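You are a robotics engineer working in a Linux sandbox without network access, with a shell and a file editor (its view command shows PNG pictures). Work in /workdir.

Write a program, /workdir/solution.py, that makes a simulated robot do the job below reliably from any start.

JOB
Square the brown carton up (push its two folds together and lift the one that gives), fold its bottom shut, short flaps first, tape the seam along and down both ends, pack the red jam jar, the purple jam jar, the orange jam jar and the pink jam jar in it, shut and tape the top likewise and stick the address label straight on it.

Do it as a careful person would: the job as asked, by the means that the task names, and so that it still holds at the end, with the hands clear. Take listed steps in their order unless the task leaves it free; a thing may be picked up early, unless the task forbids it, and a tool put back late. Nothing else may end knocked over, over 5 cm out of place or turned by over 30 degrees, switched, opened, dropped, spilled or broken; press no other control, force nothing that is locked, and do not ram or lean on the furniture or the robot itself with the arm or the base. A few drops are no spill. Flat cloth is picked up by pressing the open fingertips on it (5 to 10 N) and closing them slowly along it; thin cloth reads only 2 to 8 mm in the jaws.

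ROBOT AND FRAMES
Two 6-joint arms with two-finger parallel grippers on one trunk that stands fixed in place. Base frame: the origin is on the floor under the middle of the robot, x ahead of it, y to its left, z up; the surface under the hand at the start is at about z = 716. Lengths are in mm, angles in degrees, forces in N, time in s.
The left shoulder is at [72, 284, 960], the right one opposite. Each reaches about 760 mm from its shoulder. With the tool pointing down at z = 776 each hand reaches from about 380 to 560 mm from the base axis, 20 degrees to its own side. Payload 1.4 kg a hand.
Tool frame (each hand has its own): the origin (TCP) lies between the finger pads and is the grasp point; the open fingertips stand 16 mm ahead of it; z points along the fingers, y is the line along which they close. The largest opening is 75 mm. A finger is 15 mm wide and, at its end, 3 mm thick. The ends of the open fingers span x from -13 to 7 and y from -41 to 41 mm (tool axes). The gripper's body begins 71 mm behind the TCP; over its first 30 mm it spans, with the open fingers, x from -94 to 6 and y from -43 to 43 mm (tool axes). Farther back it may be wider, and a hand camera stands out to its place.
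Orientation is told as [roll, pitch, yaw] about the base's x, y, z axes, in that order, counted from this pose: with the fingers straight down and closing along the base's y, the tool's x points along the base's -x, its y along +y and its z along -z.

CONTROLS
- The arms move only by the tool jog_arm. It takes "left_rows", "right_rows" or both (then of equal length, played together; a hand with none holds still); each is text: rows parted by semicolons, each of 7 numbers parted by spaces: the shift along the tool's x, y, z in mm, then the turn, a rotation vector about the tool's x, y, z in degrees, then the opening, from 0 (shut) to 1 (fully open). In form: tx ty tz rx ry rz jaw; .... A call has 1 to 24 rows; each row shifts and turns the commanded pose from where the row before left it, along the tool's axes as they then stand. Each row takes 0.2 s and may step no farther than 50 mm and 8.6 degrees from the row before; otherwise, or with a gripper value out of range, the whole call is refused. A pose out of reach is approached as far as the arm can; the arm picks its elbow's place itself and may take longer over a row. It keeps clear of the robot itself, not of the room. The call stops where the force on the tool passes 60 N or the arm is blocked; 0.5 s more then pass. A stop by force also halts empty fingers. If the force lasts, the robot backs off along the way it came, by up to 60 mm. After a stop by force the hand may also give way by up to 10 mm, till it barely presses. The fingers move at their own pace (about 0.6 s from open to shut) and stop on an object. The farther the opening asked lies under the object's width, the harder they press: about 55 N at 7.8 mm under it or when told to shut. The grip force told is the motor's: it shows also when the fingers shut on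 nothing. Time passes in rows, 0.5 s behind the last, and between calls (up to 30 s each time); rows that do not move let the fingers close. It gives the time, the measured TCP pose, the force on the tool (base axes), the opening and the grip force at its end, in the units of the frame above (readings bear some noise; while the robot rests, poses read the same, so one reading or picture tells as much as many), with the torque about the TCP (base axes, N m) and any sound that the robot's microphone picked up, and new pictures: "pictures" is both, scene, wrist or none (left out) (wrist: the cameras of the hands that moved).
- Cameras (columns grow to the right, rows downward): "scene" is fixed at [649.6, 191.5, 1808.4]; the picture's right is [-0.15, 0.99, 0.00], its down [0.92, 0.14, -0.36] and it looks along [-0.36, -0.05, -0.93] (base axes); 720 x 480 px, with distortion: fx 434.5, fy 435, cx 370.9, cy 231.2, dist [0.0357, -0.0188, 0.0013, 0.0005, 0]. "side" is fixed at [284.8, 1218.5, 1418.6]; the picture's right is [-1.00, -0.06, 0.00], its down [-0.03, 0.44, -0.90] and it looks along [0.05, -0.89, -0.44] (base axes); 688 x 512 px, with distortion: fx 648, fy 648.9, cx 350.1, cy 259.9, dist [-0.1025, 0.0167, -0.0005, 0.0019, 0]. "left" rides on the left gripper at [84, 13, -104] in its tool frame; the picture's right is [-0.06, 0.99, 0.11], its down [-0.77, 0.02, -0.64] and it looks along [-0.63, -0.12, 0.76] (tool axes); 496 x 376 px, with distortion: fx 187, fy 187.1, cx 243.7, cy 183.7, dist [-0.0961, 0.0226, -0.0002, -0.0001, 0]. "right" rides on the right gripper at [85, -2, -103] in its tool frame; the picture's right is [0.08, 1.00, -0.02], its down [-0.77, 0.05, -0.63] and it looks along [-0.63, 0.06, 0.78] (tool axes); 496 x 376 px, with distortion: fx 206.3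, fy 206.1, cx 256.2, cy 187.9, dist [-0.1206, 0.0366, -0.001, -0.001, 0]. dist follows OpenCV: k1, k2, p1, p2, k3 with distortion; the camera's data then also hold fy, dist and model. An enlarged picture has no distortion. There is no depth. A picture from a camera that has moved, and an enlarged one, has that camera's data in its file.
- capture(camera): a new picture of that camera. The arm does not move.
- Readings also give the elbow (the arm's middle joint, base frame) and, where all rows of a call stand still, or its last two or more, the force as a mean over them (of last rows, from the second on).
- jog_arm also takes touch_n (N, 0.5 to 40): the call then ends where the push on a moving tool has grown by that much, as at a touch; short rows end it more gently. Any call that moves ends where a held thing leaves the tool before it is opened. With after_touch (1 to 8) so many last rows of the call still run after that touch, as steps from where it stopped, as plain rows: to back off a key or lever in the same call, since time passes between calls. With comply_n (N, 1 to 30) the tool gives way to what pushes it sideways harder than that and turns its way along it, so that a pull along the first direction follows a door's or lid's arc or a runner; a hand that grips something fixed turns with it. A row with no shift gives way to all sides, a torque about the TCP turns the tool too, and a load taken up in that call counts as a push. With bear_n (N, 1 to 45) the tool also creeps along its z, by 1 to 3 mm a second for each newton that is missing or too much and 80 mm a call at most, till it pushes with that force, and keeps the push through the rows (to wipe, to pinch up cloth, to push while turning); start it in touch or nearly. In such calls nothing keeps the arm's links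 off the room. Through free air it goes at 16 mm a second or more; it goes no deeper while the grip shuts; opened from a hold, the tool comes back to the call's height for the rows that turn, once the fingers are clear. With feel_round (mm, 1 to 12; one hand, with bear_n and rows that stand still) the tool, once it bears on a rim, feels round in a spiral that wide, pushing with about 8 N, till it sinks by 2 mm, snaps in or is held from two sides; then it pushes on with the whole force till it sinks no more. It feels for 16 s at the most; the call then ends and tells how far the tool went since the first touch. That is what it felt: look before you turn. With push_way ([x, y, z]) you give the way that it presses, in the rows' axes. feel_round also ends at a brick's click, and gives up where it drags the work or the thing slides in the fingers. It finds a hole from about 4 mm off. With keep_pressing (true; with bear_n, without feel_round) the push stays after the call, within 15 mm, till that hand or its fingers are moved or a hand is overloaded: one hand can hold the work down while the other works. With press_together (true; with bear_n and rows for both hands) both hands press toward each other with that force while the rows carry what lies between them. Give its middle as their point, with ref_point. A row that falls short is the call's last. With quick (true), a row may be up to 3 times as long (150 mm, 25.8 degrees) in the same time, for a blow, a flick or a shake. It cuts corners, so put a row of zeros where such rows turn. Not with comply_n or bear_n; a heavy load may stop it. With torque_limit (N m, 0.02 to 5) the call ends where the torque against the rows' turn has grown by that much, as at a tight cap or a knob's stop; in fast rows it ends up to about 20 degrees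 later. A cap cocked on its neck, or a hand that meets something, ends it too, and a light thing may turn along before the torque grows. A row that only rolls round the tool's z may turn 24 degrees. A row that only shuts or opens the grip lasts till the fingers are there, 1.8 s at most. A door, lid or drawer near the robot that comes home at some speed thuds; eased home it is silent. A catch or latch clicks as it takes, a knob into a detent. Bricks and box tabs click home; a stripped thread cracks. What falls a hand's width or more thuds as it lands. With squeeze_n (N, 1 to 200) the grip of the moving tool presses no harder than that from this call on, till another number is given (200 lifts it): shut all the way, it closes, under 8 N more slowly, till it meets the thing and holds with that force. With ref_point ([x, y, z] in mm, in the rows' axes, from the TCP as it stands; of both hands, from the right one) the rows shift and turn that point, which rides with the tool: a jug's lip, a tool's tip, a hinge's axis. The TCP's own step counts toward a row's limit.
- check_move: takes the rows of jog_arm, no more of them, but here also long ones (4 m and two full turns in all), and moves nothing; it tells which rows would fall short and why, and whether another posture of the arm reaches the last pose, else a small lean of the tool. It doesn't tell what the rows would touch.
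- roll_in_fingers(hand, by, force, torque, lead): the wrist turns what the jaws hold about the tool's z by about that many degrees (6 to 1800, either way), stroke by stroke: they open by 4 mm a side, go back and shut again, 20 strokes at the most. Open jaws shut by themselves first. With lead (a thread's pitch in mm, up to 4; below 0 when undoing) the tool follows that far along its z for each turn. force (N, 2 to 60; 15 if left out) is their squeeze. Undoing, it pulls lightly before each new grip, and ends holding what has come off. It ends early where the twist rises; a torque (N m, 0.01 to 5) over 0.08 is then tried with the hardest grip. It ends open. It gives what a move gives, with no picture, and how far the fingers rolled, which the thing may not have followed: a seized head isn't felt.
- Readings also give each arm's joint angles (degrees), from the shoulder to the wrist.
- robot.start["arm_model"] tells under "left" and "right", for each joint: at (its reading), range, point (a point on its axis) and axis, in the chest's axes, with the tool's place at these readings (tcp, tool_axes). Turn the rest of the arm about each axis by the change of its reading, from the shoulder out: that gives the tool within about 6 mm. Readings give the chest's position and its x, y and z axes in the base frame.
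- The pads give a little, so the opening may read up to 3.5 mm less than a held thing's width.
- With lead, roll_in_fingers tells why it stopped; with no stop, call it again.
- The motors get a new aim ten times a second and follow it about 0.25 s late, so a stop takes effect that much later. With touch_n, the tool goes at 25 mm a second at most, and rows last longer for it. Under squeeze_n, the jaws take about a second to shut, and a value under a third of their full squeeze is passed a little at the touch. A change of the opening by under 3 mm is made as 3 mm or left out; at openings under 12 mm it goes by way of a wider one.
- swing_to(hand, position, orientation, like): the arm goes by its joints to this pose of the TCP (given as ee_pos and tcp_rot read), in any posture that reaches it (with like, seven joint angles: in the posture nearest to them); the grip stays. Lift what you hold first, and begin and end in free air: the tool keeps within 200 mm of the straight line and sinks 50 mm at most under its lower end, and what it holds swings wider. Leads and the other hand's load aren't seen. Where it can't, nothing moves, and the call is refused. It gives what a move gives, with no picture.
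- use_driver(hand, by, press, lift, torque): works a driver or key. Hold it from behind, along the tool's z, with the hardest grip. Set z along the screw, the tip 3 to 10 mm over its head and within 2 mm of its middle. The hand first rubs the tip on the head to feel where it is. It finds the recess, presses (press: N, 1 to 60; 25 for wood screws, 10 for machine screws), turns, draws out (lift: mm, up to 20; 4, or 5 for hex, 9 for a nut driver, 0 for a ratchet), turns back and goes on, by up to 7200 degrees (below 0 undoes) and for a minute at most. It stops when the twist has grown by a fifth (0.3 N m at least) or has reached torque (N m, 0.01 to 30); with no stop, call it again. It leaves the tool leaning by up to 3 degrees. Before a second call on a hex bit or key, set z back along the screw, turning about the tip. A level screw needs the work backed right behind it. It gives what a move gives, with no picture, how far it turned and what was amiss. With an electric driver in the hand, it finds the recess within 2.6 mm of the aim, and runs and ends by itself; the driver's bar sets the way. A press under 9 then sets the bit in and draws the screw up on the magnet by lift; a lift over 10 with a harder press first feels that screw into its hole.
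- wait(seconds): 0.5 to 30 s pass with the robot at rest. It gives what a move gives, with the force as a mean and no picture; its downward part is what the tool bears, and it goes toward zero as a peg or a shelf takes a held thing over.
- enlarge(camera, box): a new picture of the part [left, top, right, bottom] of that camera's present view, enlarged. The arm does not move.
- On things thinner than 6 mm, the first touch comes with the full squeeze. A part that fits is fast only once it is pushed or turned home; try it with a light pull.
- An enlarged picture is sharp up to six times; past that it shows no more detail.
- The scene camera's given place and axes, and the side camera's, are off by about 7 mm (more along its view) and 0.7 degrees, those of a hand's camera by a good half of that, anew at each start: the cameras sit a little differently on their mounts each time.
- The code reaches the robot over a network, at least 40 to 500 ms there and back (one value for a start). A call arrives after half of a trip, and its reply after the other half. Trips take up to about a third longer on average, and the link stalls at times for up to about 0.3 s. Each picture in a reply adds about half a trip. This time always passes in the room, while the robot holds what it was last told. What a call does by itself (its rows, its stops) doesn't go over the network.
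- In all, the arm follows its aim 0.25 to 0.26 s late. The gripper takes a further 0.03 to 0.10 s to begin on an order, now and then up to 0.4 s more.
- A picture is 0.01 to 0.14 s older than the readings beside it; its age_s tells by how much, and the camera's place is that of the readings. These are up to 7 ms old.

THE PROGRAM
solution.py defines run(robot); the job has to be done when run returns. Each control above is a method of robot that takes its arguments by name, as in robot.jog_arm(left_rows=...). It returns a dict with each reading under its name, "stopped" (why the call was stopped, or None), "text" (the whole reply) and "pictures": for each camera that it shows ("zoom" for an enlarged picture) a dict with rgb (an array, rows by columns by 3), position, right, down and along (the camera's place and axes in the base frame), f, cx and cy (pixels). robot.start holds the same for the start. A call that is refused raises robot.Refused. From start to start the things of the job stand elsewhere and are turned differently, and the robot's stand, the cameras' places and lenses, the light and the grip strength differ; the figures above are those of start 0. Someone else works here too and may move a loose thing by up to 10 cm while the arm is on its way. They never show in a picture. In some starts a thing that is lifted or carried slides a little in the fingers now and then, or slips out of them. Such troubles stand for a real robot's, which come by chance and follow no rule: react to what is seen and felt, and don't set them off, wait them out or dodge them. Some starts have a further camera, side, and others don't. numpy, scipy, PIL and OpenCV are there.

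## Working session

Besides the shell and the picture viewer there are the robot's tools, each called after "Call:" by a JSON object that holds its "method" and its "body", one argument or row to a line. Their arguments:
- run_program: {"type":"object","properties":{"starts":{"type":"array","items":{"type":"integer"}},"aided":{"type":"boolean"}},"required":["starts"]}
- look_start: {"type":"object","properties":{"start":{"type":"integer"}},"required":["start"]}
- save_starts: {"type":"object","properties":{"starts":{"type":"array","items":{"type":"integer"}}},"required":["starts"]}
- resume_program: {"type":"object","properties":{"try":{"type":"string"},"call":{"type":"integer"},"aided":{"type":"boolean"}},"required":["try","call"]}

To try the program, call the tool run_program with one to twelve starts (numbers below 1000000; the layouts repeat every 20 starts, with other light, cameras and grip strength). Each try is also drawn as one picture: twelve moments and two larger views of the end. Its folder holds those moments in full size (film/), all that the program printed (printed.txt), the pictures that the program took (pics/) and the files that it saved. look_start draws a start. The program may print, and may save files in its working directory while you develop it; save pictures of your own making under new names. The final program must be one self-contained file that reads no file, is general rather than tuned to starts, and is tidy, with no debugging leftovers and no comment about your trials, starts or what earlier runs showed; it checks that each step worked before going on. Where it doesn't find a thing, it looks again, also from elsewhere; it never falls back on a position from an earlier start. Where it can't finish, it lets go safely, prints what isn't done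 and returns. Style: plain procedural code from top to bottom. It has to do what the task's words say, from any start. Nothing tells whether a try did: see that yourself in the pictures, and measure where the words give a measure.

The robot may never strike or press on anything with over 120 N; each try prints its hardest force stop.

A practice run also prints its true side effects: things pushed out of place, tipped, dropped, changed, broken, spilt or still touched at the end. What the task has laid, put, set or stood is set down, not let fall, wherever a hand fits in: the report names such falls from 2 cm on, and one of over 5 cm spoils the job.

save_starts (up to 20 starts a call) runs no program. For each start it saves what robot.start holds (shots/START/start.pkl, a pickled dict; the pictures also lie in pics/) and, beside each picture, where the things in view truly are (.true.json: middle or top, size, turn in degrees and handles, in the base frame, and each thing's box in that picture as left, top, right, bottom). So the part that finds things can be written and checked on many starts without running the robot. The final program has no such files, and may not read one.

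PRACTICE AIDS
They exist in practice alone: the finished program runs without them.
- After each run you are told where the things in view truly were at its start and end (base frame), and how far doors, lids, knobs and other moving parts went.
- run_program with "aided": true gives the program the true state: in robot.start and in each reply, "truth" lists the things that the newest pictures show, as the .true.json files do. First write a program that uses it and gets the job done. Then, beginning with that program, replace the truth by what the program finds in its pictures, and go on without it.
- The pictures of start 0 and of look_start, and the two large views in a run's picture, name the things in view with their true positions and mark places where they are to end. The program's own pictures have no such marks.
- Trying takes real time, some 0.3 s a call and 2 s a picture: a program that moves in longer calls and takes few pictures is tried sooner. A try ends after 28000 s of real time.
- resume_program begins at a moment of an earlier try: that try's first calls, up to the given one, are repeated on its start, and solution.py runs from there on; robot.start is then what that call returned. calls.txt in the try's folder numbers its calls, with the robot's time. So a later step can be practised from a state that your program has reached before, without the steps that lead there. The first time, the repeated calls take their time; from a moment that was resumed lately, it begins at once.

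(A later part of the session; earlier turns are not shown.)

```bash
cd /workdir && ls && wc -l src/*.py && cat mk && cat src/a_arm.py src/b_motion.py
```

```text
__pycache__
dev
mk
out
pics
runs
shots
solution.py
src
start0
v
   202 src/a_arm.py
   317 src/b_motion.py
   424 src/c_vision.py
   154 src/d_survey.py
   142 src/e_plan.py
   161 src/f_square.py
   294 src/g_fold.py
   188 src/h_tape.py
   100 src/i_pack.py
   109 src/j_label.py
    94 src/k_job.py
  2185 total
#!/bin/bash
cd /workdir; cat src/[a-y]_*.py dev/devlib2.py "$@" > solution.py; python3 -m py_compile solution.py
"""Squares up a carton, tapes its bottom, packs four jam jars, tapes its top and sticks the label on."""
import itertools
import math
import re

import cv2
import numpy as np
from scipy.optimize import least_squares
from scipy.spatial.transform import Rotation

HANDS = ("left", "right")
X, Y, UP = np.eye(3)
S = {}      # what is known of the robot and the work


class Trouble(Exception):
    """A step that could not be done."""


# ---------------------------------------------------------------- geometry

def vec(*parts):
    return np.array(parts, float)


def norm(v):
    return np.linalg.norm(v, axis=-1)


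def unit(v):
    return v / np.maximum(norm(v), 1e-9)[..., None]


def sin(angle):
    return np.sin(np.radians(angle))


def cos(angle):
    return np.cos(np.radians(angle))


def atan(y, x):
    return np.degrees(np.arctan2(y, x))


def wrap(angle, period=360.0):
    return (angle + period / 2) % period - period / 2


def rotvec(R):
    return np.degrees(cv2.Rodrigues(R)[0].ravel())


def from_rotvec(v):
    return cv2.Rodrigues(np.radians(v))[0]


def turn(axis, angle):
    return from_rotvec(unit(axis) * angle)


def about(k, angles):
    """Rotations about the k-th axis, one for each angle."""
    R = np.zeros(np.shape(angles) + (3, 3))
    i, j, c, s = (k + 1) % 3, (k + 2) % 3, cos(angles), sin(angles)
    R[..., k, k], R[..., i, i], R[..., j, j], R[..., j, i], R[..., i, j] = 1, c, c, s, -s
    return R


def axes(z, x):
    """Tool axes with the fingers along z and the tool's x nearest to the given way."""
    z = unit(z)
    x = unit(x - z * (x @ z))
    return np.column_stack([x, np.cross(z, x), z])


def lean(way, angle, x):
    """Tool axes with the fingers turned by an angle from straight down toward a level way."""
    return axes(unit(way) * sin(angle) - UP * cos(angle), x)


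def box_gap(spheres, middle, A, half):
    """The least distance from balls (x, y, z, radius) to a box."""
    d = np.abs((spheres[..., :3] - middle) @ A) - half
    return (norm(np.maximum(d, 0)) + np.minimum(d.max(axis=-1), 0) - spheres[..., 3]).min(axis=-1)


def balls_gap(one, other):
    one, other = one[..., :, None, :], other[..., None, :, :]
    return (norm(one[..., :3] - other[..., :3]) - one[..., 3] - other[..., 3]).min(axis=(-1, -2))


# ---------------------------------------------------------------- the arms

DOWN_POSE = np.diag([-1.0, 1.0, -1.0])
BASE = {"left": vec(60, 300, 960), "right": vec(60, -300, 960)}
LOWEST, HIGHEST = vec(-140, -88, 16, -88, 2, -118), vec(140, 118, 175, 88, 178, 118)
SPRINGS = vec(80, 80, 80, 10, 10, 10)       # N m for a radian that a joint gives
FINGERTIP = vec(0, 0, 16)
BEAM = (vec(30, 0, 862), vec(140, 410, 32))
EMPTY = (np.zeros((0, 4)), 0 * UP, FINGERTIP)       # a hand's load: its balls, the force that bears it, and where
HAND_BALLS = np.array([(0, 0, 4, 10), (-10, 0, -20, 18), (-16, 0, -46, 23), (-48, 0, -44, 22), (-78, 0, -56, 22),
                       (-12, 26, -75, 19), (-12, -26, -75, 19), (-76, 26, -75, 19), (-76, -26, -75, 19),
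                       (-44, 0, -105, 32), (-44, 0, -140, 31), (-44, 0, -172, 31),
                       (25, 0, -118, 10), (55, 0, -118, 10), (91, 0, -116, 22)], float)
WRIST_BALLS = np.array([(68, 0, -4, 32), (67, 0, 20, 32), (27, 0, 60, 32), (0, 0, 74, 46)], float)
FOREARM_BALLS = np.array([(10, 0, 35, 38), (10, 0, 70, 33), (0, 0, 125, 39), (0, 40, 195, 40), (0, -40, 195, 40), (-48, 26, 233, 47), (-48, -26, 233, 47)], float)
ARM, LIMB = slice(19, 34), slice(34)        # which balls cover an arm without and with its hand


def other(hand):
    return HANDS[hand == "left"]


def joints(hand, p, R):
    """Joint angles for a tool pose; out of reach, the elbow is told beyond its limit."""
    origin, tilt = S["base"][hand]
    w = (p - 166.3 * R[..., 2] - 44 * R[..., 0] - origin) @ tilt
    swivel = atan(w[..., 1], w[..., 0])
    A = about(2, -swivel) @ tilt.T @ R
    pitch = atan(-A[..., 0, 2], -A[..., 2, 2])
    side = np.degrees(np.arcsin(np.clip(A[..., 1, 2], -1, 1)))
    B = DOWN_POSE @ about(0, -side) @ about(1, -pitch) @ A
    r, h = np.hypot(w[..., 0], w[..., 1]) - 20 + 74 * sin(pitch), w[..., 2] + 74 * cos(pitch)
    d = np.hypot(r, h)
    bend = np.degrees(np.arccos(np.clip((d * d - 264 ** 2 - 252.24 ** 2) / (2 * 264 * 252.24), -1, 1)))
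    shoulder = atan(r, h) - atan(252.24 * sin(bend), 264 + 252.24 * cos(bend))
    elbow = bend + 13.76 - np.maximum(d - 516.24, 0) / 4
    return np.stack([swivel, shoulder, elbow, 180 + pitch - shoulder - elbow, 90 - side, atan(B[..., 1, 0], B[..., 0, 0])], axis=-1)


def links(hand, q):
    """The elbow, and the places and axes of the forearm's end, the wrist and the tool."""
    origin, tilt = S["base"][hand]
    swivel = tilt @ about(2, q[..., 0])
    elbow = origin + 20 * swivel[..., 0] + 264 * (swivel @ about(1, q[..., 1]))[..., 2]
    F = swivel @ about(1, q[..., 1] + q[..., 2] - 180)
    knuckle, A = elbow + F @ vec(60, 0, -245), F @ about(1, q[..., 3])
    wrist = knuckle - 74 * A[..., 2]
    R = A @ about(0, 90 - q[..., 4]) @ DOWN_POSE @ about(2, q[..., 5])
    return elbow, (knuckle, F), (wrist, A), (wrist + 166.3 * R[..., 2] + 44 * R[..., 0], R)


def forward(hand, q):
    return links(hand, q)[3]


def margin(q):
    """Degrees left to the nearest joint limit."""
    return np.minimum(q - LOWEST, HIGHEST - q).min(axis=-1)


def carried(origin, A, local):
    """Balls (x, y, z, radius) given in a frame, told in the room's axes."""
    middles = origin[..., None, :] + local[:, :3] @ np.swapaxes(A, -1, -2)
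    return np.concatenate([middles, np.broadcast_to(local[:, 3:], middles.shape[:-1] + (1,))], axis=-1)


def balls(hand, q, jaw=0.0):
    """Balls that cover a hand, its arm, and what it holds."""
    elbow, forearm, wrist, tool = links(hand, q)
    spread = vec(0, 37 * jaw, 0, 0)
    parts = [carried(*tool, np.vstack([HAND_BALLS[:4] + spread, HAND_BALLS[:4] - spread, HAND_BALLS[4:]])),
             carried(*wrist, WRIST_BALLS), carried(*forearm, FOREARM_BALLS)]
    parts += [carried(elbow + t * (BASE[hand] - elbow), np.eye(3), vec(0, 0, 0, 44)[None]) for t in (0.2, 0.4, 0.6, 0.8)]
    return np.concatenate(parts + [carried(*tool, S["load"][hand][0])], axis=-2)


def jacobian(hand, q, at):
    """Metres for a radian that a point of the tool moves with each joint."""
    p, R = forward(hand, q[..., None, :] + 0.01 * np.eye(7, 6))
    point = p + R @ at
    return (point[..., :6, :] - point[..., 6:, :]) / 1000 / math.radians(0.01)


def give(hand, q, push, at):
    """By how much the soft joints give when a point of the tool pushes with a force."""
    return np.degrees(jacobian(hand, q, at) @ push / SPRINGS)


def misread(hand, q):
    """By how much the joints' true angles differ from the motors': an offset, and the play that the arm's weight takes up."""
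    _, (knuckle, _), (wrist, A), (p, R) = links(hand, q)
    palm = p + R @ vec(-36, 0, -100)
    levers = [(np.cross(UP, palm - hinge) * axis).sum(axis=-1) for hinge, axis in ((knuckle, A[..., 1]), (wrist, -A[..., 0]), (wrist, R[..., 2]))]
    return S["offsets"][hand] + 0.25 * np.tanh(np.stack(levers, axis=-1) / vec(10, 12, 6)) @ np.eye(6)[3:]


def rectified(hand, p, R):
    """A pose told by the robot, moved along with the arm's true base."""
    origin, tilt = S["base"][hand]
    return origin + tilt @ (p - BASE[hand]), tilt @ R


def motor_angles(hand):
    R = Rotation.from_euler("xyz", S["reading"][hand + "_tcp_rot"], degrees=True).as_matrix() @ DOWN_POSE
    return joints(hand, *rectified(hand, vec(*S["reading"][hand + "_ee_pos"]), R))


def posture(hand):
    q = motor_angles(hand)
    return q + misread(hand, q)


def pose(hand):
    return forward(hand, posture(hand))


def fingertip(hand, at=FINGERTIP):
    p, R = pose(hand)
    return p + R @ at


def opening(hand):
    return S["reading"][hand + "_finger_gap"]


def felt(hand, at=FINGERTIP):
    """The force with which a point of the tool pushes, from how far the joints give."""
    q = posture(hand)
    return np.linalg.lstsq(jacobian(hand, q, at) / SPRINGS[:, None], np.radians(S["aim"][hand][:6] - q), rcond=None)[0]


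# ---------------------------------------------------------------- moving

def strides(hand, track, step, degrees):
    """How many rows each piece of a track of joint angles needs."""
    p, R = forward(hand, track[:, :6])
    turned = np.degrees(np.arccos(np.clip(((R[1:] * R[:-1]).sum(axis=(1, 2)) - 1) / 2, -1, 1)))
    return np.maximum(norm(np.diff(p, axis=0)) / step, turned / degrees)


def between(track, places):
    return np.column_stack([np.interp(places, range(len(track)), column) for column in track.T])


def allowance(hand, q):
    """What to add to true joint angles to have the motors' aims."""
    return give(hand, q, *S["load"][hand][1:]) - misread(hand, q)


def in_rows(tracks):
    """Tracks cut into steps that fit a row, each with the motors' aims put before it."""
    full = {}
    for hand, track in tracks.items():
        track = np.vstack([S["aim"][hand], track])
        motors = np.clip(track[:, :6] + allowance(hand, track[:, :6]), LOWEST, HIGHEST)
        full[hand] = np.column_stack([np.vstack([S["sent"][hand], motors[1:]]), track])
    counts = np.ceil(np.max([strides(hand, track, 48, 8.3) for hand, track in full.items()], axis=0) + 1e-6)
    places = np.concatenate([i + np.arange(1, n + 1) / n for i, n in enumerate(counts)])
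    check_tracks(full)  #DEV
    return {hand: between(track, places) for hand, track in full.items()}


def play(robot, tracks, or_less=False):
    """Plays tracks of true joint angles and openings. It goes on past a few rows that fall only a little short."""
    shortfall = 0.0
    while min(map(len, tracks.values())):
        tracks = in_rows(tracks)
        done, stop, missed = send(robot, {hand: np.array_split(track, math.ceil(len(track) / 24))[0] for hand, track in tracks.items()})
        shortfall += missed
        if shortfall > 40 and not or_less:
            raise Trouble(stop)
        if shortfall > 40:
            return
        tracks = {hand: track[done:, 6:] for hand, track in tracks.items()}


def send(robot, tracks):
    """Makes one call and keeps count of where the motors were sent. Tells how many rows ran, what stopped them, and how badly."""
    rows = {}
    for hand, track in tracks.items():
        p, R = forward(hand, np.vstack([S["sent"][hand], track[:, :6]]))
        steps = [(*(p[i + 1] - p[i]) @ R[i], *rotvec(R[i].T @ R[i + 1]), jaw) for i, jaw in enumerate(track[:, 12])]
        rows[hand + "_rows"] = ";".join(" ".join("%.4f" % number for number in step) for step in steps)
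    S["reading"] = reply = robot.jog_arm(**rows)
    S["heard"] += re.findall(r"\w+", reply.get("heard") or "")
    short = {hand: reply[key] for hand in HANDS for key in reply if key.startswith(hand + " hand out of reach")}
    stop, missed = reply["stopped"] or " ".join(short.values()), math.inf if reply["stopped"] else 4.0 * len(short)
    row = re.search(r"row (\d+)", stop)
    for hand, track in tracks.items():
        track = track[:max(int(row.group(1)), 1)] if row else track
        (a, b), (A, B) = forward(hand, np.vstack([S["sent"][hand], track[:, :6]])[-2:])
        S["sent"][hand], S["aim"][hand] = np.split(track[-1], [6])
        missing = re.search(r"short by ([\d.]+) mm and ([\d.]+)", short.get(hand, ""))
        if missing:
            length, angle = map(float, missing.groups())
            S["sent"][hand] = joints(hand, b + unit(a - b) * length, B @ turn(rotvec(B.T @ A), angle))
            missed += length + angle
        if "measured one" in stop:
            S["sent"][hand] = motor_angles(hand)
        if missing or reply["stopped"]:
            S["unsure"].add(hand)
            take_aim(hand, track[-1, 12])
    after_call(reply)  #DEV
    return len(track), stop, missed


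def take_aim(hand, jaw):
    """Goes on from where the motors were last sent."""
    S["aim"][hand] = np.r_[S["sent"][hand] - allowance(hand, S["sent"][hand]), jaw]


def renew_aim(robot, hand):
    """Tells an arm in free air its whole pose, since after a stop the count of its steps is no longer exact."""
    (origin, tilt), (p, R) = S["base"][hand], forward(hand, S["sent"][hand])
    orientation = Rotation.from_matrix(tilt.T @ R @ DOWN_POSE).as_euler("xyz", degrees=True)
    try:
        S["reading"] = robot.swing_to(hand=hand, position=(BASE[hand] + (p - origin) @ tilt).tolist(), orientation=orientation.tolist(),
                                      like=S["reading"][hand + "_joint angles"])
        S["unsure"].discard(hand)
    except robot.Refused as refusal:
        print("The %s arm keeps its count for now: %s" % (hand, refusal))


def named(left, right):
    return {hand: part for hand, part in zip(HANDS, (left, right)) if part is not None}


def off_beam(hand, q, jaw):
    return box_gap(balls(hand, np.array([q, q + allowance(hand, q)]), jaw or 0.0), *beam(hand)).min(axis=0) / 2 - 1


def arms_gap(postures):
    """The room between the arms as their control reckons it; it lets the hands themselves come close."""
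    one, two = (balls(hand, q + allowance(hand, q), jaw) - (*S["base"][hand][0] - BASE[hand], 0) for hand, q, jaw in postures)
    return np.minimum(balls_gap(one[..., ARM, :], two[..., LIMB, :]), balls_gap(one[..., LIMB, :], two[..., ARM, :]))


def leaned_off(R, wanted):
    """Tool axes near R at which nothing that is wanted is below zero."""
    nudges = np.array([about(k, angle) for k, angle in ((0, 0.1), (1, 0.1), (2, 0.1), (2, 0))])
    for _ in range(40):
        lack = (np.minimum(wanted(nudges @ R), 0) ** 2).sum(axis=1)
        if lack[3] < 0.5:
            break
        R = turn(lack[3] - lack[:3], 1.0) @ R
    leaned(DEV["hand"], _)  #DEV
    return R


def state_of(hand, way, beside=None):
    """Joint angles and opening for a waypoint (position, axes, opening); an opening of None stays as it is.
    The tool leans about its fingertips where it has to, to keep off the beam and off the other arm in a given state."""
    jaw = S["aim"][hand][6] if way[2] is None else way[2]

    def solved(R):
        return np.clip(joints(hand, way[0] + (way[1] - R) @ FINGERTIP, R), LOWEST - 4, HIGHEST + 4)

    def wanted(R):
        q = solved(R)
        if beside is None or hand in S["taken"]:
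            return off_beam(hand, q, jaw)[:, None]
        return np.column_stack([off_beam(hand, q, jaw), arms_gap([(hand, q, jaw), (other(hand), beside[:6], beside[6])]) / 2 - 7])

    DEV["hand"] = hand  #DEV
    return np.r_[solved(leaned_off(way[1], wanted)), jaw]


def move(robot, left=None, right=None, step=15.0, degrees=6.0, or_less=False):
    """Moves the hands together along straight lines through their waypoints."""
    ways = {hand: way if isinstance(way, list) else [way] for hand, way in named(left, right).items()}
    states, starts, tracks = dict(S["aim"]), dict(S["aim"]), {hand: [] for hand in ways}
    for i in range(max(map(len, ways.values()))):
        pairs = {}
        for hand, way in ways.items():
            p, R, jaw = way[min(i, len(way) - 1)]
            pairs[hand] = np.array([starts[hand], state_of(hand, (p, R, starts[hand][6] if jaw is None else jaw))])
            starts[hand] = pairs[hand][1]
        n = math.ceil(max(strides(hand, pair, step, degrees)[0] for hand, pair in pairs.items()) + 1e-6)
        for k, (hand, pair) in itertools.product(np.arange(1, n + 1) / n, pairs.items()):
            (a, b), (A, B) = forward(hand, pair[:, :6])
            states[hand] = state_of(hand, (a + (b - a) * k, A @ from_rotvec(rotvec(A.T @ B) * k), pair[1, 6]), states[other(hand)])
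            tracks[hand].append(states[hand])
    play(robot, tracks, or_less)


def grip(robot, left=None, right=None):
    play(robot, {hand: [np.r_[S["aim"][hand][:6], jaw]] for hand, jaw in named(left, right).items()})


def beam(hand):
    """A box round the robot's beam, both where it is and where an arm's control takes it to be."""
    shift = S["base"][hand][0] - BASE[hand] if hand else 0 * X
    return BEAM[0] + shift / 2, np.eye(3), BEAM[1] + np.abs(shift) / 2


def room(spheres, hand=None, but=()):
    """The distances from balls to the table, the robot's beam and each known thing."""
    boxes = [beam(hand)] + [box for name, parts in S["things"].items() if name not in but for box in parts]
    return np.array([(spheres[..., 2] - spheres[..., 3]).min(axis=-1) - S["table"]] + [box_gap(spheres, *box) for box in boxes])


def stays_clear(gaps, spheres, distance=22):
    """Whether a way keeps a good distance from everything, except near ends that lie closer."""
    gone = np.r_[0, np.cumsum(norm(np.diff(spheres[..., :3], axis=0)).max(axis=1))]
    asked = np.minimum(np.minimum(gaps[..., :1] + gone / 8, gaps[..., -1:] + (gone[-1] - gone) / 8) - 3, distance)
    return (gaps >= asked).all()


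def route(hand, start, goal, beside=None, distance=22):
    """Postures between which the arm can swing freely from start to goal, or None."""
    jaw = max(start[6], goal[6])

    def gaps(spheres):
        return room(spheres, hand) if beside is None else np.vstack([room(spheres, hand), balls_gap(spheres, beside) - 15])

    def free(a, b):
        spheres = balls(hand, np.linspace(a, b, 3 + int(np.abs(b - a).max() / 2))[:, :6], jaw)
        return stays_clear(gaps(spheres), spheres, distance)

    if free(start, goal):
        return np.array([start, goal])
    chance = np.random.default_rng(0)
    nodes = start + (goal - start) * chance.uniform(-0.3, 1.3, (500, 1)).clip(0, 1)
    nodes[:, :6] += chance.normal(size=(500, 6)) * chance.uniform(3, 35, (500, 1))
    p, R = forward(hand, np.array([start, goal])[:, :6])
    nodes[:8, :6] = np.vstack([joints(hand, p + UP * rise, R) for rise in (40, 80, 130, 200)])
    nodes[8:10, :6] = [(end[0], 10, 70, 60, 90, end[5]) for end in (start, goal)]
    kept = (margin(nodes[:, :6]) > 5) & (gaps(balls(hand, nodes[:, :6], jaw)).min(axis=0) > distance)
    nodes, plain = np.vstack([start, goal, nodes[kept][:200]]), 2 + kept[:10].sum()
    length = norm((nodes[:, None] - nodes)[..., :6] * vec(1.5, 1.5, 1.2, 1, 1, 0.7)) + 10
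    length[:plain, :plain] *= 0.6
    cost, paths, offers = {0: 0.0}, {0: [0]}, np.full(length.shape, np.inf)
    offers[0, 2:] = (length[0] + 1.5 * length[1])[2:]
    for _ in range(1200):
        i, j = np.unravel_index(offers.argmin(), offers.shape)
        if np.isinf(offers[i, j]):
            break
        offers[i, j] = np.inf
        if free(nodes[i], nodes[j]):
            cost[j], paths[j] = cost[i] + length[i, j], paths[i] + [j]
            if free(nodes[j], goal):
                return nodes[paths[j] + [1]]
            offers[j] = cost[j] + length[j] + 1.5 * length[1]
            offers[:, [1, *paths]] = np.inf
    return route(hand, start, goal, beside, distance - 12) if distance > 0 else None


def follow(robot, routes, step):
    """Plays routes of equal length at an even pace."""
    spent = np.r_[0, np.cumsum(np.max([strides(h, r, step, 7.5) for h, r in routes.items()], axis=0) + 1e-6)]
    places = np.interp(np.linspace(0, spent[-1], 1 + math.ceil(spent[-1]))[1:], spent, range(len(spent)))
    play(robot, {hand: between(track, places) for hand, track in routes.items()})
    for hand in S["unsure"] & set(routes):
        renew_aim(robot, hand)


def evenly(postures):
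    gone = np.r_[0, np.cumsum(norm(np.diff(postures, axis=0)) + 1e-6)]
    return between(postures, np.interp(np.linspace(0, gone[-1], 120), gone, range(len(gone))))


def swing(robot, left=None, right=None, step=42.0):
    """Takes the hands through free air to a waypoint each, round all known things and each other."""
    goals = {hand: state_of(hand, way) for hand, way in named(left, right).items()}
    if len(goals) == 2:
        routes = {hand: route(hand, S["aim"][hand], goal) for hand, goal in goals.items()}
        if all(found is not None for found in routes.values()):
            routes = {hand: evenly(found) for hand, found in routes.items()}
            spheres = [balls(hand, track[:, :6], track[:, 6].max()) for hand, track in routes.items()]
            if stays_clear(balls_gap(*spheres) - 15, np.concatenate(spheres, axis=1)):
                return follow(robot, routes, step)
    for order in (list(goals), list(goals)[::-1])[:len(goals)]:
        states, routes = dict(S["aim"]), {}
        for hand in order:
            still = states[other(hand)]
            routes[hand] = route(hand, states[hand], goals[hand], balls(other(hand), still[:6], still[6]))
            states[hand] = goals[hand]
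        if all(found is not None for found in routes.values()):
            for hand in order:
                follow(robot, {hand: evenly(routes[hand])}, step)
            return
    raise Trouble("no free way for the arm")


SPARE = vec(5, 5, 14, 6, 12, 4)


def slack(q):
    """For each joint, the degrees left to its limits beyond what is kept spare."""
    return np.minimum(q - LOWEST - SPARE, HIGHEST - q - SPARE.clip(0, 8))


def tip(hand, point, R, jaw=None, push=0 * UP, at=FINGERTIP):
    """A waypoint that puts a point of the hand at a place, pushing with a force. The tool leans off R if the reach or the beam needs it."""
    def postures(R):
        q = joints(hand, point - R @ at, R)
        return q, q + give(hand, q, push, at)

    def wanted(R):
        q, asked = postures(R)
        return np.column_stack([slack(q), margin(asked + allowance(hand, asked)) - 2, off_beam(hand, asked, jaw) - 2])

    DEV["hand"] = hand  #DEV
    return (*forward(hand, postures(leaned_off(R, wanted))[1]), jaw)


def outward(hand, point):
    """Tool axes that lean away from the arm's base, the more the farther off a point is."""
    way = (point - BASE[hand]) * (1, 1, 0)
    return lean(way, np.interp(norm(way), (400, 600), (0, 30)), -way)


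def aside(hand, jaw=None):
    """A waypoint beside the robot, out of the cameras' way."""
    return (*forward(hand, vec(80 if hand == "left" else -80, 0, 90, 65, 90, 0)), jaw)


def wake(robot):
    S.update(reading=robot.start, heard=[], things={}, table=718.0, aim={}, taken={}, unsure=set())
    S["base"] = {hand: (BASE[hand], np.eye(3)) for hand in HANDS}
    S["offsets"] = {hand: np.zeros(6) for hand in HANDS}
    S["mount"] = {camera: np.zeros(6) for camera in (*HANDS, "scene")}
    S["load"] = {hand: EMPTY for hand in HANDS}
    S["sent"] = {hand: motor_angles(hand) for hand in HANDS}
    S["tint"] = {}
    for hand in HANDS:
        take_aim(hand, min(opening(hand) / 75, 1.0))
```

```bash
cd /workdir && cat src/d_survey.py src/e_plan.py src/k_job.py
```

```text
# ---------------------------------------------------------------- getting to know the arms

def survey_postures(robot, hand, points, steepness, distance, count):
    """Postures far apart from each other, on the hand's own side, from which its camera sees some points."""
    view, side = look(robot, hand), 1 if hand == "left" else -1
    q = np.random.default_rng(1).uniform((-60, -15, 40, -78, 25, -112), (60, 85, 165, 78, 155, 112), (30000, 6))
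    spheres = balls(hand, q)
    q = q[(room(spheres, hand).min(axis=0) > 40) & ((side * spheres[..., 1] - spheres[..., 3]).min(axis=1) > 45)]
    p, R = forward(hand, view["arms"][hand][0])
    eye, A = R.T @ (view["eye"] - p), R.T @ view["axes"]
    sights = []
    for p, R, spheres in zip(*forward(hand, q), balls(hand, q)):
        trial = dict(view, eye=p + R @ eye, axes=R @ A, balls=spheres[:16])
        away = trial["eye"] - points.mean(axis=0)
        steep = unit(away)[2]
        sights.append(in_sight(trial, points).mean() - 3 * abs(steep - np.clip(steep, *steepness)) - max(0, norm(away) - distance) / 300)
    q = q[np.array(sights) >= min(0.78, np.sort(sights)[-60])]
    scaled, chosen = q / vec(25, 25, 30, 40, 35, 70), [0]
    for _ in range(count):
        chosen.append(norm(scaled[:, None] - scaled[chosen]).min(axis=1).argmax())
    return sorted(q[chosen[1:]], key=lambda one: one[5])


def sighting(view):
    """The flat carton's pose in a camera's own axes, with the weights that its six numbers deserve, or None."""
    doubt = np.r_[30, 30, 30, 5, 5, 5, np.zeros(9)]
    numbers, cover, share = fit([develop(view)], brown, upper_face, S["carton"], doubt, (60, 30, 15, 8, 4, 4))
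    log("sight", view["n"], view["camera"], fm((numbers - S["carton"])[:6], 1), fm(np.sqrt(np.diag(cover)), 1), "%.2f" % share)  #DEV
    if share < 0.6:
        return None
    A, arm = carton_axes(numbers), np.radians(numbers[PLACE] - view["eye"])
    spin, wobble = np.eye(6), np.eye(6)
    spin[3:, 3:], wobble[:3, 3:] = A[:, [2, 0, 1]], np.cross(arm, np.eye(3))
    cover = 2 * spin @ cover @ spin.T + wobble * vec(0.7, 0.7, 0.7, 0.15, 0.15, 0.15) ** 2 @ wobble.T * (view["camera"] in HANDS)
    return view, (numbers[PLACE] - view["eye"]) @ view["axes"], view["axes"].T @ A, np.linalg.inv(np.linalg.cholesky(cover))


def calibrate(views):
    """Finds the arms' and the cameras' errors that make all pictures agree on the flat carton. Gives the pictures that do."""
    sightings = [found for found in map(sighting, views) if found]
    # For each arm: the joints' offsets, the base's shift and tilt, the camera's shift and turn. Then the scene camera's, and the hand cameras' scale.
    usual = np.r_[np.tile(np.r_[0, 0.25, 0.3, np.zeros(7), -0.7, np.zeros(6)], 2), np.zeros(6), 1.008]
    spread = np.r_[np.tile(np.repeat([0.5, 2.2, 20, 0.3, 3, 0.25], [3, 3, 3, 2, 3, 3]), 2), 4, 4, 10, 0.45, 0.45, 0.45, 0.01]

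    def misses(x):
        parts = [(x[4:] - usual) / spread]
        S["carton"][:4], S["mount"]["scene"] = x[:4], x[38:44]
        for hand, arm in zip(HANDS, x[4:38].reshape(2, -1)):
            S["offsets"][hand], S["mount"][hand] = arm[:6], arm[11:]
            S["base"][hand] = BASE[hand] + arm[6:9], from_rotvec(vec(*arm[9:11], 0))
            ahead = BASE[hand] + vec(280, 0, -100)
            parts.append((forward(hand, joints(hand, *rectified(hand, ahead, DOWN_POSE)) + arm[:6])[0] - ahead - 3 * UP) / 4)
        for view, place, A, weights in sightings:
            eye, C = camera_pose(view)
            parts.append(weights @ np.r_[eye + C @ place * x[44] ** (view["camera"] in HANDS) - x[:3], rotvec(C @ A @ about(2, -x[3]))])
        return np.concatenate(parts)

    solved = least_squares(misses, np.r_[S["carton"][:4], usual], loss="soft_l1", f_scale=2.0, ftol=1e-4, x_scale=np.r_[5, 5, 5, 1, spread])
    left_over = norm(misses(solved.x)[len(usual) + 6:].reshape(-1, 6))
    S["table"] = S["carton"][2] - CARD / 2
    log("calib", fm(S["carton"][:4], 1), fm(left_over), "scale %.3f" % solved.x[44], *[fm(a, 1) for a in solved.x[4:38].reshape(2, -1)])  #DEV
    return [view for (view, *_), miss in zip(sightings, left_over) if miss < 8]


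def overview(robot, hands=HANDS):
    """A picture of the whole table, with the arms out of the way."""
    swing(robot, **{hand: aside(hand) for hand in hands})
    S["scene"] = look(robot, "scene")
    return S["scene"]


def watching(hand, point, aside=0.0):
    """A waypoint from which a hand's camera, held high and some degrees to the side, looks toward a place."""
    way = about(2, aside) @ unit((point - BASE[hand]) * (1, 1, 0))
    place = vec(*(BASE[hand] + 270 * way)[:2], S["table"] + 290)
    return tip(hand, place, lean(way, 5, about(2, -1.5 * aside) @ -way))


def look_down(robot, hand, point):
    swing(robot, **{hand: watching(hand, point)})
    return look(robot, hand)


def search(robot, name, finder, hand, view=None):
    """What a finder gives: from the picture at hand, else with a hand out of the way, else from that hand's camera."""
    side = 1 if hand == "left" else -1
    for take in (lambda: view or look(robot, "scene"), lambda: overview(robot, [hand]),
                 lambda: look_down(robot, hand, vec(450, 150 * side, 0)), lambda: look_down(robot, hand, vec(450, 450 * side, 0))):
        found = finder(robot, take())
        if found is not None:
            return found
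    raise Trouble("the %s was not found" % name)


def get_to_know_arms(robot):
    """Looks at the flat carton from many postures, which shows the arms' and cameras' errors and the table's height."""
    S["things"] = {"low things": [(vec(500, 0, 700), np.eye(3), vec(500, 900, 130))], "placard": [(vec(900, 0, 700), np.eye(3), vec(320, 900, 320))],
                   "bench": [(vec(300, -900, 700), np.eye(3), vec(600, 440, 200))]}
    grip(robot, 0.0, 0.0)
    for _ in range(3):
        S["carton"] = search(robot, "carton", lambda _, view: find_flat_carton(view), "left", overview(robot))
        middle = S["carton"][PLACE] + 75 * carton_axes(S["carton"])[:, 0]
        views = [look(robot, "scene", middle, 260)]
        angles = np.arange(0, 360, 15)
        rim = np.column_stack([np.clip(250 * cos(angles), -180, 180), np.clip(180 * sin(angles), -130, 130), 0 * angles])
        for pair in zip(*[survey_postures(robot, hand, middle + rim @ carton_axes(S["carton"]).T, (0.55, 1), 480, 12) for hand in HANDS]):
            swing(robot, *[(*forward(hand, q), 0.0) for hand, q in zip(HANDS, pair)])
            S["reading"] = robot.wait(seconds=0.5)
            views += [look(robot, hand) for hand in HANDS]
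        calibrate(views)
        good = calibrate(views)
        tints = {camera: [view["tint"] for view in good if view["camera"] == camera] for camera in S["mount"]}
        if tints["scene"] and min(len(tints[hand]) for hand in HANDS) >= 8:
            S["tint"] = {camera: np.median(seen, axis=0) for camera, seen in tints.items()}
            return
    raise Trouble("the pictures of the carton do not agree")


def find_jars(robot, view, count):
    """The lids of the jars that are still to be packed; their size tells their height."""
    tray = lying(S["tray"], 40)[0]
    near = look(robot, "scene", tray, 210) if view["camera"] == "scene" else view
    height, (middle, A) = 74, carton_frame()
    for _ in range(2):
        lids = [lid for lid in find_lids(near, tray, 210, height) if box_gap(lid[None], middle, A, HALF_BULK) > -35][:count]
        if len(lids) < count:
            return None
        height = TRAY_FLOOR + JAR_SHAPE * np.mean(lids, axis=0)[3]
    return lids


def jar_boxes(lids):
    return [(lid[:3] - UP * 37, about(2, yaw), vec(27, 12, 37)) for lid in lids for yaw in (0, 45, 90, 135)]


def see_jars(robot, view, count):
    S["tray"] = search(robot, "tray", find_tray, "right", view)
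    lids = search(robot, "set of jars", lambda robot, view: find_jars(robot, view, count), "right", view)
    S["things"].update(tray=tray_boxes(S["tray"]), jars=jar_boxes(lids))
    return lids


def take_stock(robot):
    """Finds all things on the table."""
    view = overview(robot)
    S["on table"] = find_table(view)
    S["gun"] = search(robot, "tape gun", find_gun, "left", view)
    S["label"] = search(robot, "label", find_label, "left", view)
    see_jars(robot, view, 4)
    S["things"] = {"gun": gun_boxes(S["gun"]), "feeder": feeder_boxes(S["label"]), "tray": S["things"]["tray"], "jars": S["things"]["jars"]}
    known = covered(view, joined(carton_slabs(S["carton"]), *[slab(*box) for boxes in S["things"].values() for box in boxes]), 10)
    S["things"].update(placard=find_placard(view, known), cloth=find_cloth(view), bench=find_bench())


# ---------------------------------------------------------------- holds, and places that leave room for them

def hold(hand, point, R, jaw=0.0, push=0 * UP, at=FINGERTIP):
    """What a hand is to do, told in the axes of the thing that it works on."""
    return hand, point, R, jaw, push, at


def shifted(holds, by, back=0.0):
    """Holds moved aside and drawn back along the fingers, without their push."""
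    return [hold(hand, point + by - back * R[:, 2], R, jaw, at=at) for hand, point, R, jaw, _, at in holds]


def opposed(left, right, squeeze):
    """Two holds that also squeeze along the level line between them."""
    line = unit((right[1] - left[1]) * (1, 1, 0)) * squeeze
    return [(*one[:4], one[4] + side * line, one[5]) for one, side in ((left, 1), (right, -1))]


ROOM = (0 * X, np.eye(3))


def moved(frame, holds):
    """Holds on a thing, told in the axes in which its frame is."""
    origin, A = frame
    return [(hand, origin + A @ point, A @ R, jaw, A @ push, at) for hand, point, R, jaw, push, at in holds]


def waypoints(frame, holds):
    ways = {}
    for one in moved(frame, holds):
        ways.setdefault(one[0], []).append(tip(*one))
    return ways


def reach(robot, frame, holds, **options):
    """Swings the hands to a hold each."""
    swing(robot, **{hand: way[0] for hand, way in waypoints(frame, holds).items()}, **options)


def work(robot, frame, *stages, step=12.0, **options):
    """Moves the hands through their holds, stage by stage."""
    move(robot, **waypoints(frame, sum(stages, [])), step=step, **options)


def lag_of(frame, one):
    """How far a hand has yet to go to a hold."""
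    return one[1] - (fingertip(one[0], one[5]) - frame[0]) @ frame[1]


def home_in(robot, frame, holds, touch=0 * X, step=8.0, **options):
    """Moves a hand through holds and on, till it has made up its lag behind the last one.
    Gives the frame, moved to where the hand met the thing in the direction of a touch."""
    hand, point, R, jaw, push, at = holds[-1]
    work(robot, frame, holds, step=step, **options)
    lead = 0 * X
    for _ in range(4):
        lag = lag_of(frame, holds[-1])
        met = touch * (lag @ touch)
        log("   lag", fm(lag))  #DEV
        if norm(lag) > 45:
            break
        if norm(lag - met) < 6:
            return frame[0] - frame[1] @ met, frame[1]
        lead = lead + 0.8 * (lag - met)
        work(robot, frame, [hold(hand, point + lead, R, jaw, push, at)], step=step)
    if norm(lag - met) > 15:
        raise Trouble("the hand is held back")
    return frame[0] - frame[1] @ met, frame[1]


def approach(robot, frame, holds, locate):
    """Brings the hands near a thing and looks again from there, till it has stayed where it was. Gives its frame."""
    for _ in range(4):
        reach(robot, frame, holds)
        before, frame = frame, locate(robot)
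        if norm(frame[0] - before[0]) < 10 and norm(rotvec(before[1].T @ frame[1])) < 6:
            reach(robot, frame, holds)
            return frame
    raise Trouble("the thing does not stay in its place")


def take_up(frame, holds, spheres, weight=0.0, middle=FINGERTIP):
    """Notes what a hand has taken with a hold: its balls and middle in the tool's axes, and where it can be put back."""
    hand = holds[0][0]
    S["load"][hand], S["taken"][hand] = (spheres, weight * UP, middle), moved(frame, holds)


def let_loose(hand):
    S["load"][hand] = EMPTY
    S["taken"].pop(hand, None)


def sweep(first, last, step=8):
    return np.linspace(first, last, 2 + int(abs(last - first) / step))


def grid(*ranges):
    return np.stack(np.meshgrid(*ranges, indexing="ij"), axis=-1).reshape(-1, len(ranges)).astype(float)


def placed(places, local):
    """Balls given in a thing's own axes, for each x, y and yaw of it on the table."""
    return carried(places * (1, 1, 0) + UP * S["table"], about(2, places[..., 2]), local)


def best_place(places, bulk, stages, but=(), cost=0.0):
    """The place of a thing that leaves most room round its bulk and for the hands at the stages of a step, and that room.
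    Degrees to a joint's limit count like millimetres."""
    A, spheres = about(2, places[:, 2]), placed(places, bulk)

    def postures(hand, point, R, jaw, push, at):
        q = joints(hand, places * (1, 1, 0) + UP * S["table"] + A @ (point - R @ at), A @ R)
        return hand, q + give(hand, q, push * UP, at), jaw

    stages = [[postures(*one) for one in stage] for stage in stages]
    least = np.vstack([room(spheres, None, but)[1:], (on_map(S["on table"], spheres) + 6 * bulk[:, 2]).min(axis=1),
                       *[slack(q).min(axis=1) + 20 for stage in stages for _, q, _ in stage]]).min(axis=0).clip(None, 30)
    checked = np.zeros(len(places), bool)
    while not checked[best := (least - cost).argmax()]:
        some = np.argsort(np.where(checked, np.inf, cost - least))[:60]
        checked[some] = True
        for stage in stages:
            arms = {hand: balls(hand, q[some], jaw) for hand, q, jaw in stage}
            gaps = [room(arm, hand, but)[1:] for hand, arm in arms.items()]
            for gap in gaps:
                gap[0] += 15
            gaps += [balls_gap(*arms.values()) + 14, arms_gap([(hand, q[some], jaw) for hand, q, jaw in stage])] if len(arms) == 2 else []
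            least[some] = np.vstack([least[some], *gaps]).min(axis=0)
    return places[best], least[best]


def ease(holds, but=("carton",)):
    """The least room that holds, told in the room's axes, leave the hands."""
    arms = [(hand, joints(hand, point - R @ at, R), jaw) for hand, point, R, jaw, _, at in holds]
    return min(min(slack(q).min() + 20, room(balls(hand, q, jaw), hand, but)[1:].min() + 10) for hand, q, jaw in arms)


def easiest(options, stages_of, enough=25):
    """The first option whose stages leave the hands enough room, or else most."""
    return max(options, key=lambda option: min(ease(sum(stages_of(option), [])), enough))


# ---------------------------------------------------------------- the job

def look_round(robot):
    get_to_know_arms(robot)
    take_stock(robot)
    note_carton(S["carton"])


def ready_gun(robot):
    """Chooses where to work, and lays the gun so that it can be taken for taping there."""
    if "park" not in S:
        S["spot"], most = work_spot()
        log("spot", fm(S["spot"]), round(most))  #DEV
        S["things"]["zone"] = [(*lying(S["spot"] - (0, 0, 6), 100), vec(125, 100, 100))]
        S["park"], most = gun_park()
        log("park", fm(S["park"]), round(most))  #DEV
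        del S["things"]["zone"]
        S["gun's home"] = S["gun"] + min(short_of_room(S["gun"]), 35) * X
    swing(robot, right=aside("right"))
    take_gun(robot, False)
    lay_gun(robot, False, S["park"])


def shut_and_tape(robot):
    note_flap(slice(4), sprung(S["carton"][TOP]))
    if flap(NEAR) < 10:
        set_right(robot)
    else:
        watch_carton(robot)
        see_standing(robot)
    fold_flaps(robot)
    tape_seam(robot)
    watch_carton(robot)
    see_standing(robot, others=[np.r_[S["carton"][:TOP.start], sprung(90), 90, sprung(90), 90]])
    if S["carton"][TOP].min() < 75:
        note_flap(slice(4), 90)
        raise Trouble("the flaps are not shut")


def return_gun(robot):
    take_gun(robot, False)
    lay_gun(robot, False, S["gun's home"])


def let_go(robot):
    """Eases the hands off what they press on, puts back what they carry, and takes them out of the way."""
    for hand in HANDS:
        try:
            move(robot, **{hand: (*pose(hand), None)}, or_less=True)
            if S["load"][hand][1].any() and opening(hand) < 8:
                let_loose(hand)
            if hand in S["taken"]:
                work(robot, ROOM, [hold(hand, fingertip(hand) + 60 * UP, pose(hand)[1])], or_less=True)
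                reach(robot, ROOM, shifted(S["taken"][hand], 40 * UP), step=22)
                work(robot, ROOM, S["taken"][hand], step=8, or_less=True)
                let_loose(hand)
            free = [hold(hand, fingertip(hand), pose(hand)[1], min(opening(hand) / 75 + 0.25, 1.0))]
            work(robot, ROOM, free, free, free, shifted(free, 40 * UP, 30), shifted(free, 100 * UP, 30), or_less=True)
        except (Trouble, robot.Refused) as trouble:
            print("The %s hand could not be cleared: %s" % (hand, trouble))


STEPS = [("find the things", look_round),
         ("square the carton up", square_up),
         ("lay the tape gun ready", ready_gun),
         ("stand the carton up", stand_up),
         ("shut and tape the bottom", shut_and_tape),
         ("turn the carton over", turn_over),
         ("set the carton straight", set_right),
         *[("pack the %s jam jar" % colour, lambda robot, colour=colour: pack_jar(robot, colour)) for colour in JAMS],
         ("shut and tape the top", shut_and_tape),
         ("put the tape gun back", return_gun),
         ("stick the label on", stick_label)]


def run(robot):
    robot = begin(robot)  #DEV
    wake(robot)
    for k, (name, step) in enumerate(STEPS):
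        log("=====", k, name, round(time.time() - DEV["t0"]))  #DEV
        for _ in range(3):
            try:
                step(robot)
                break
            except (Trouble, robot.Refused) as trouble:
                print("Could not %s: %s." % (name, trouble))
                log("TROUBLE", trouble, where(trouble))  #DEV
                let_go(robot)
        else:
            return print("Not done: %s." % ", ".join(name for name, _ in STEPS[k:]))
    print("The carton is packed, taped and labelled.")
    log("===== ALL DONE", round(time.time() - DEV["t0"]))  #DEV
```

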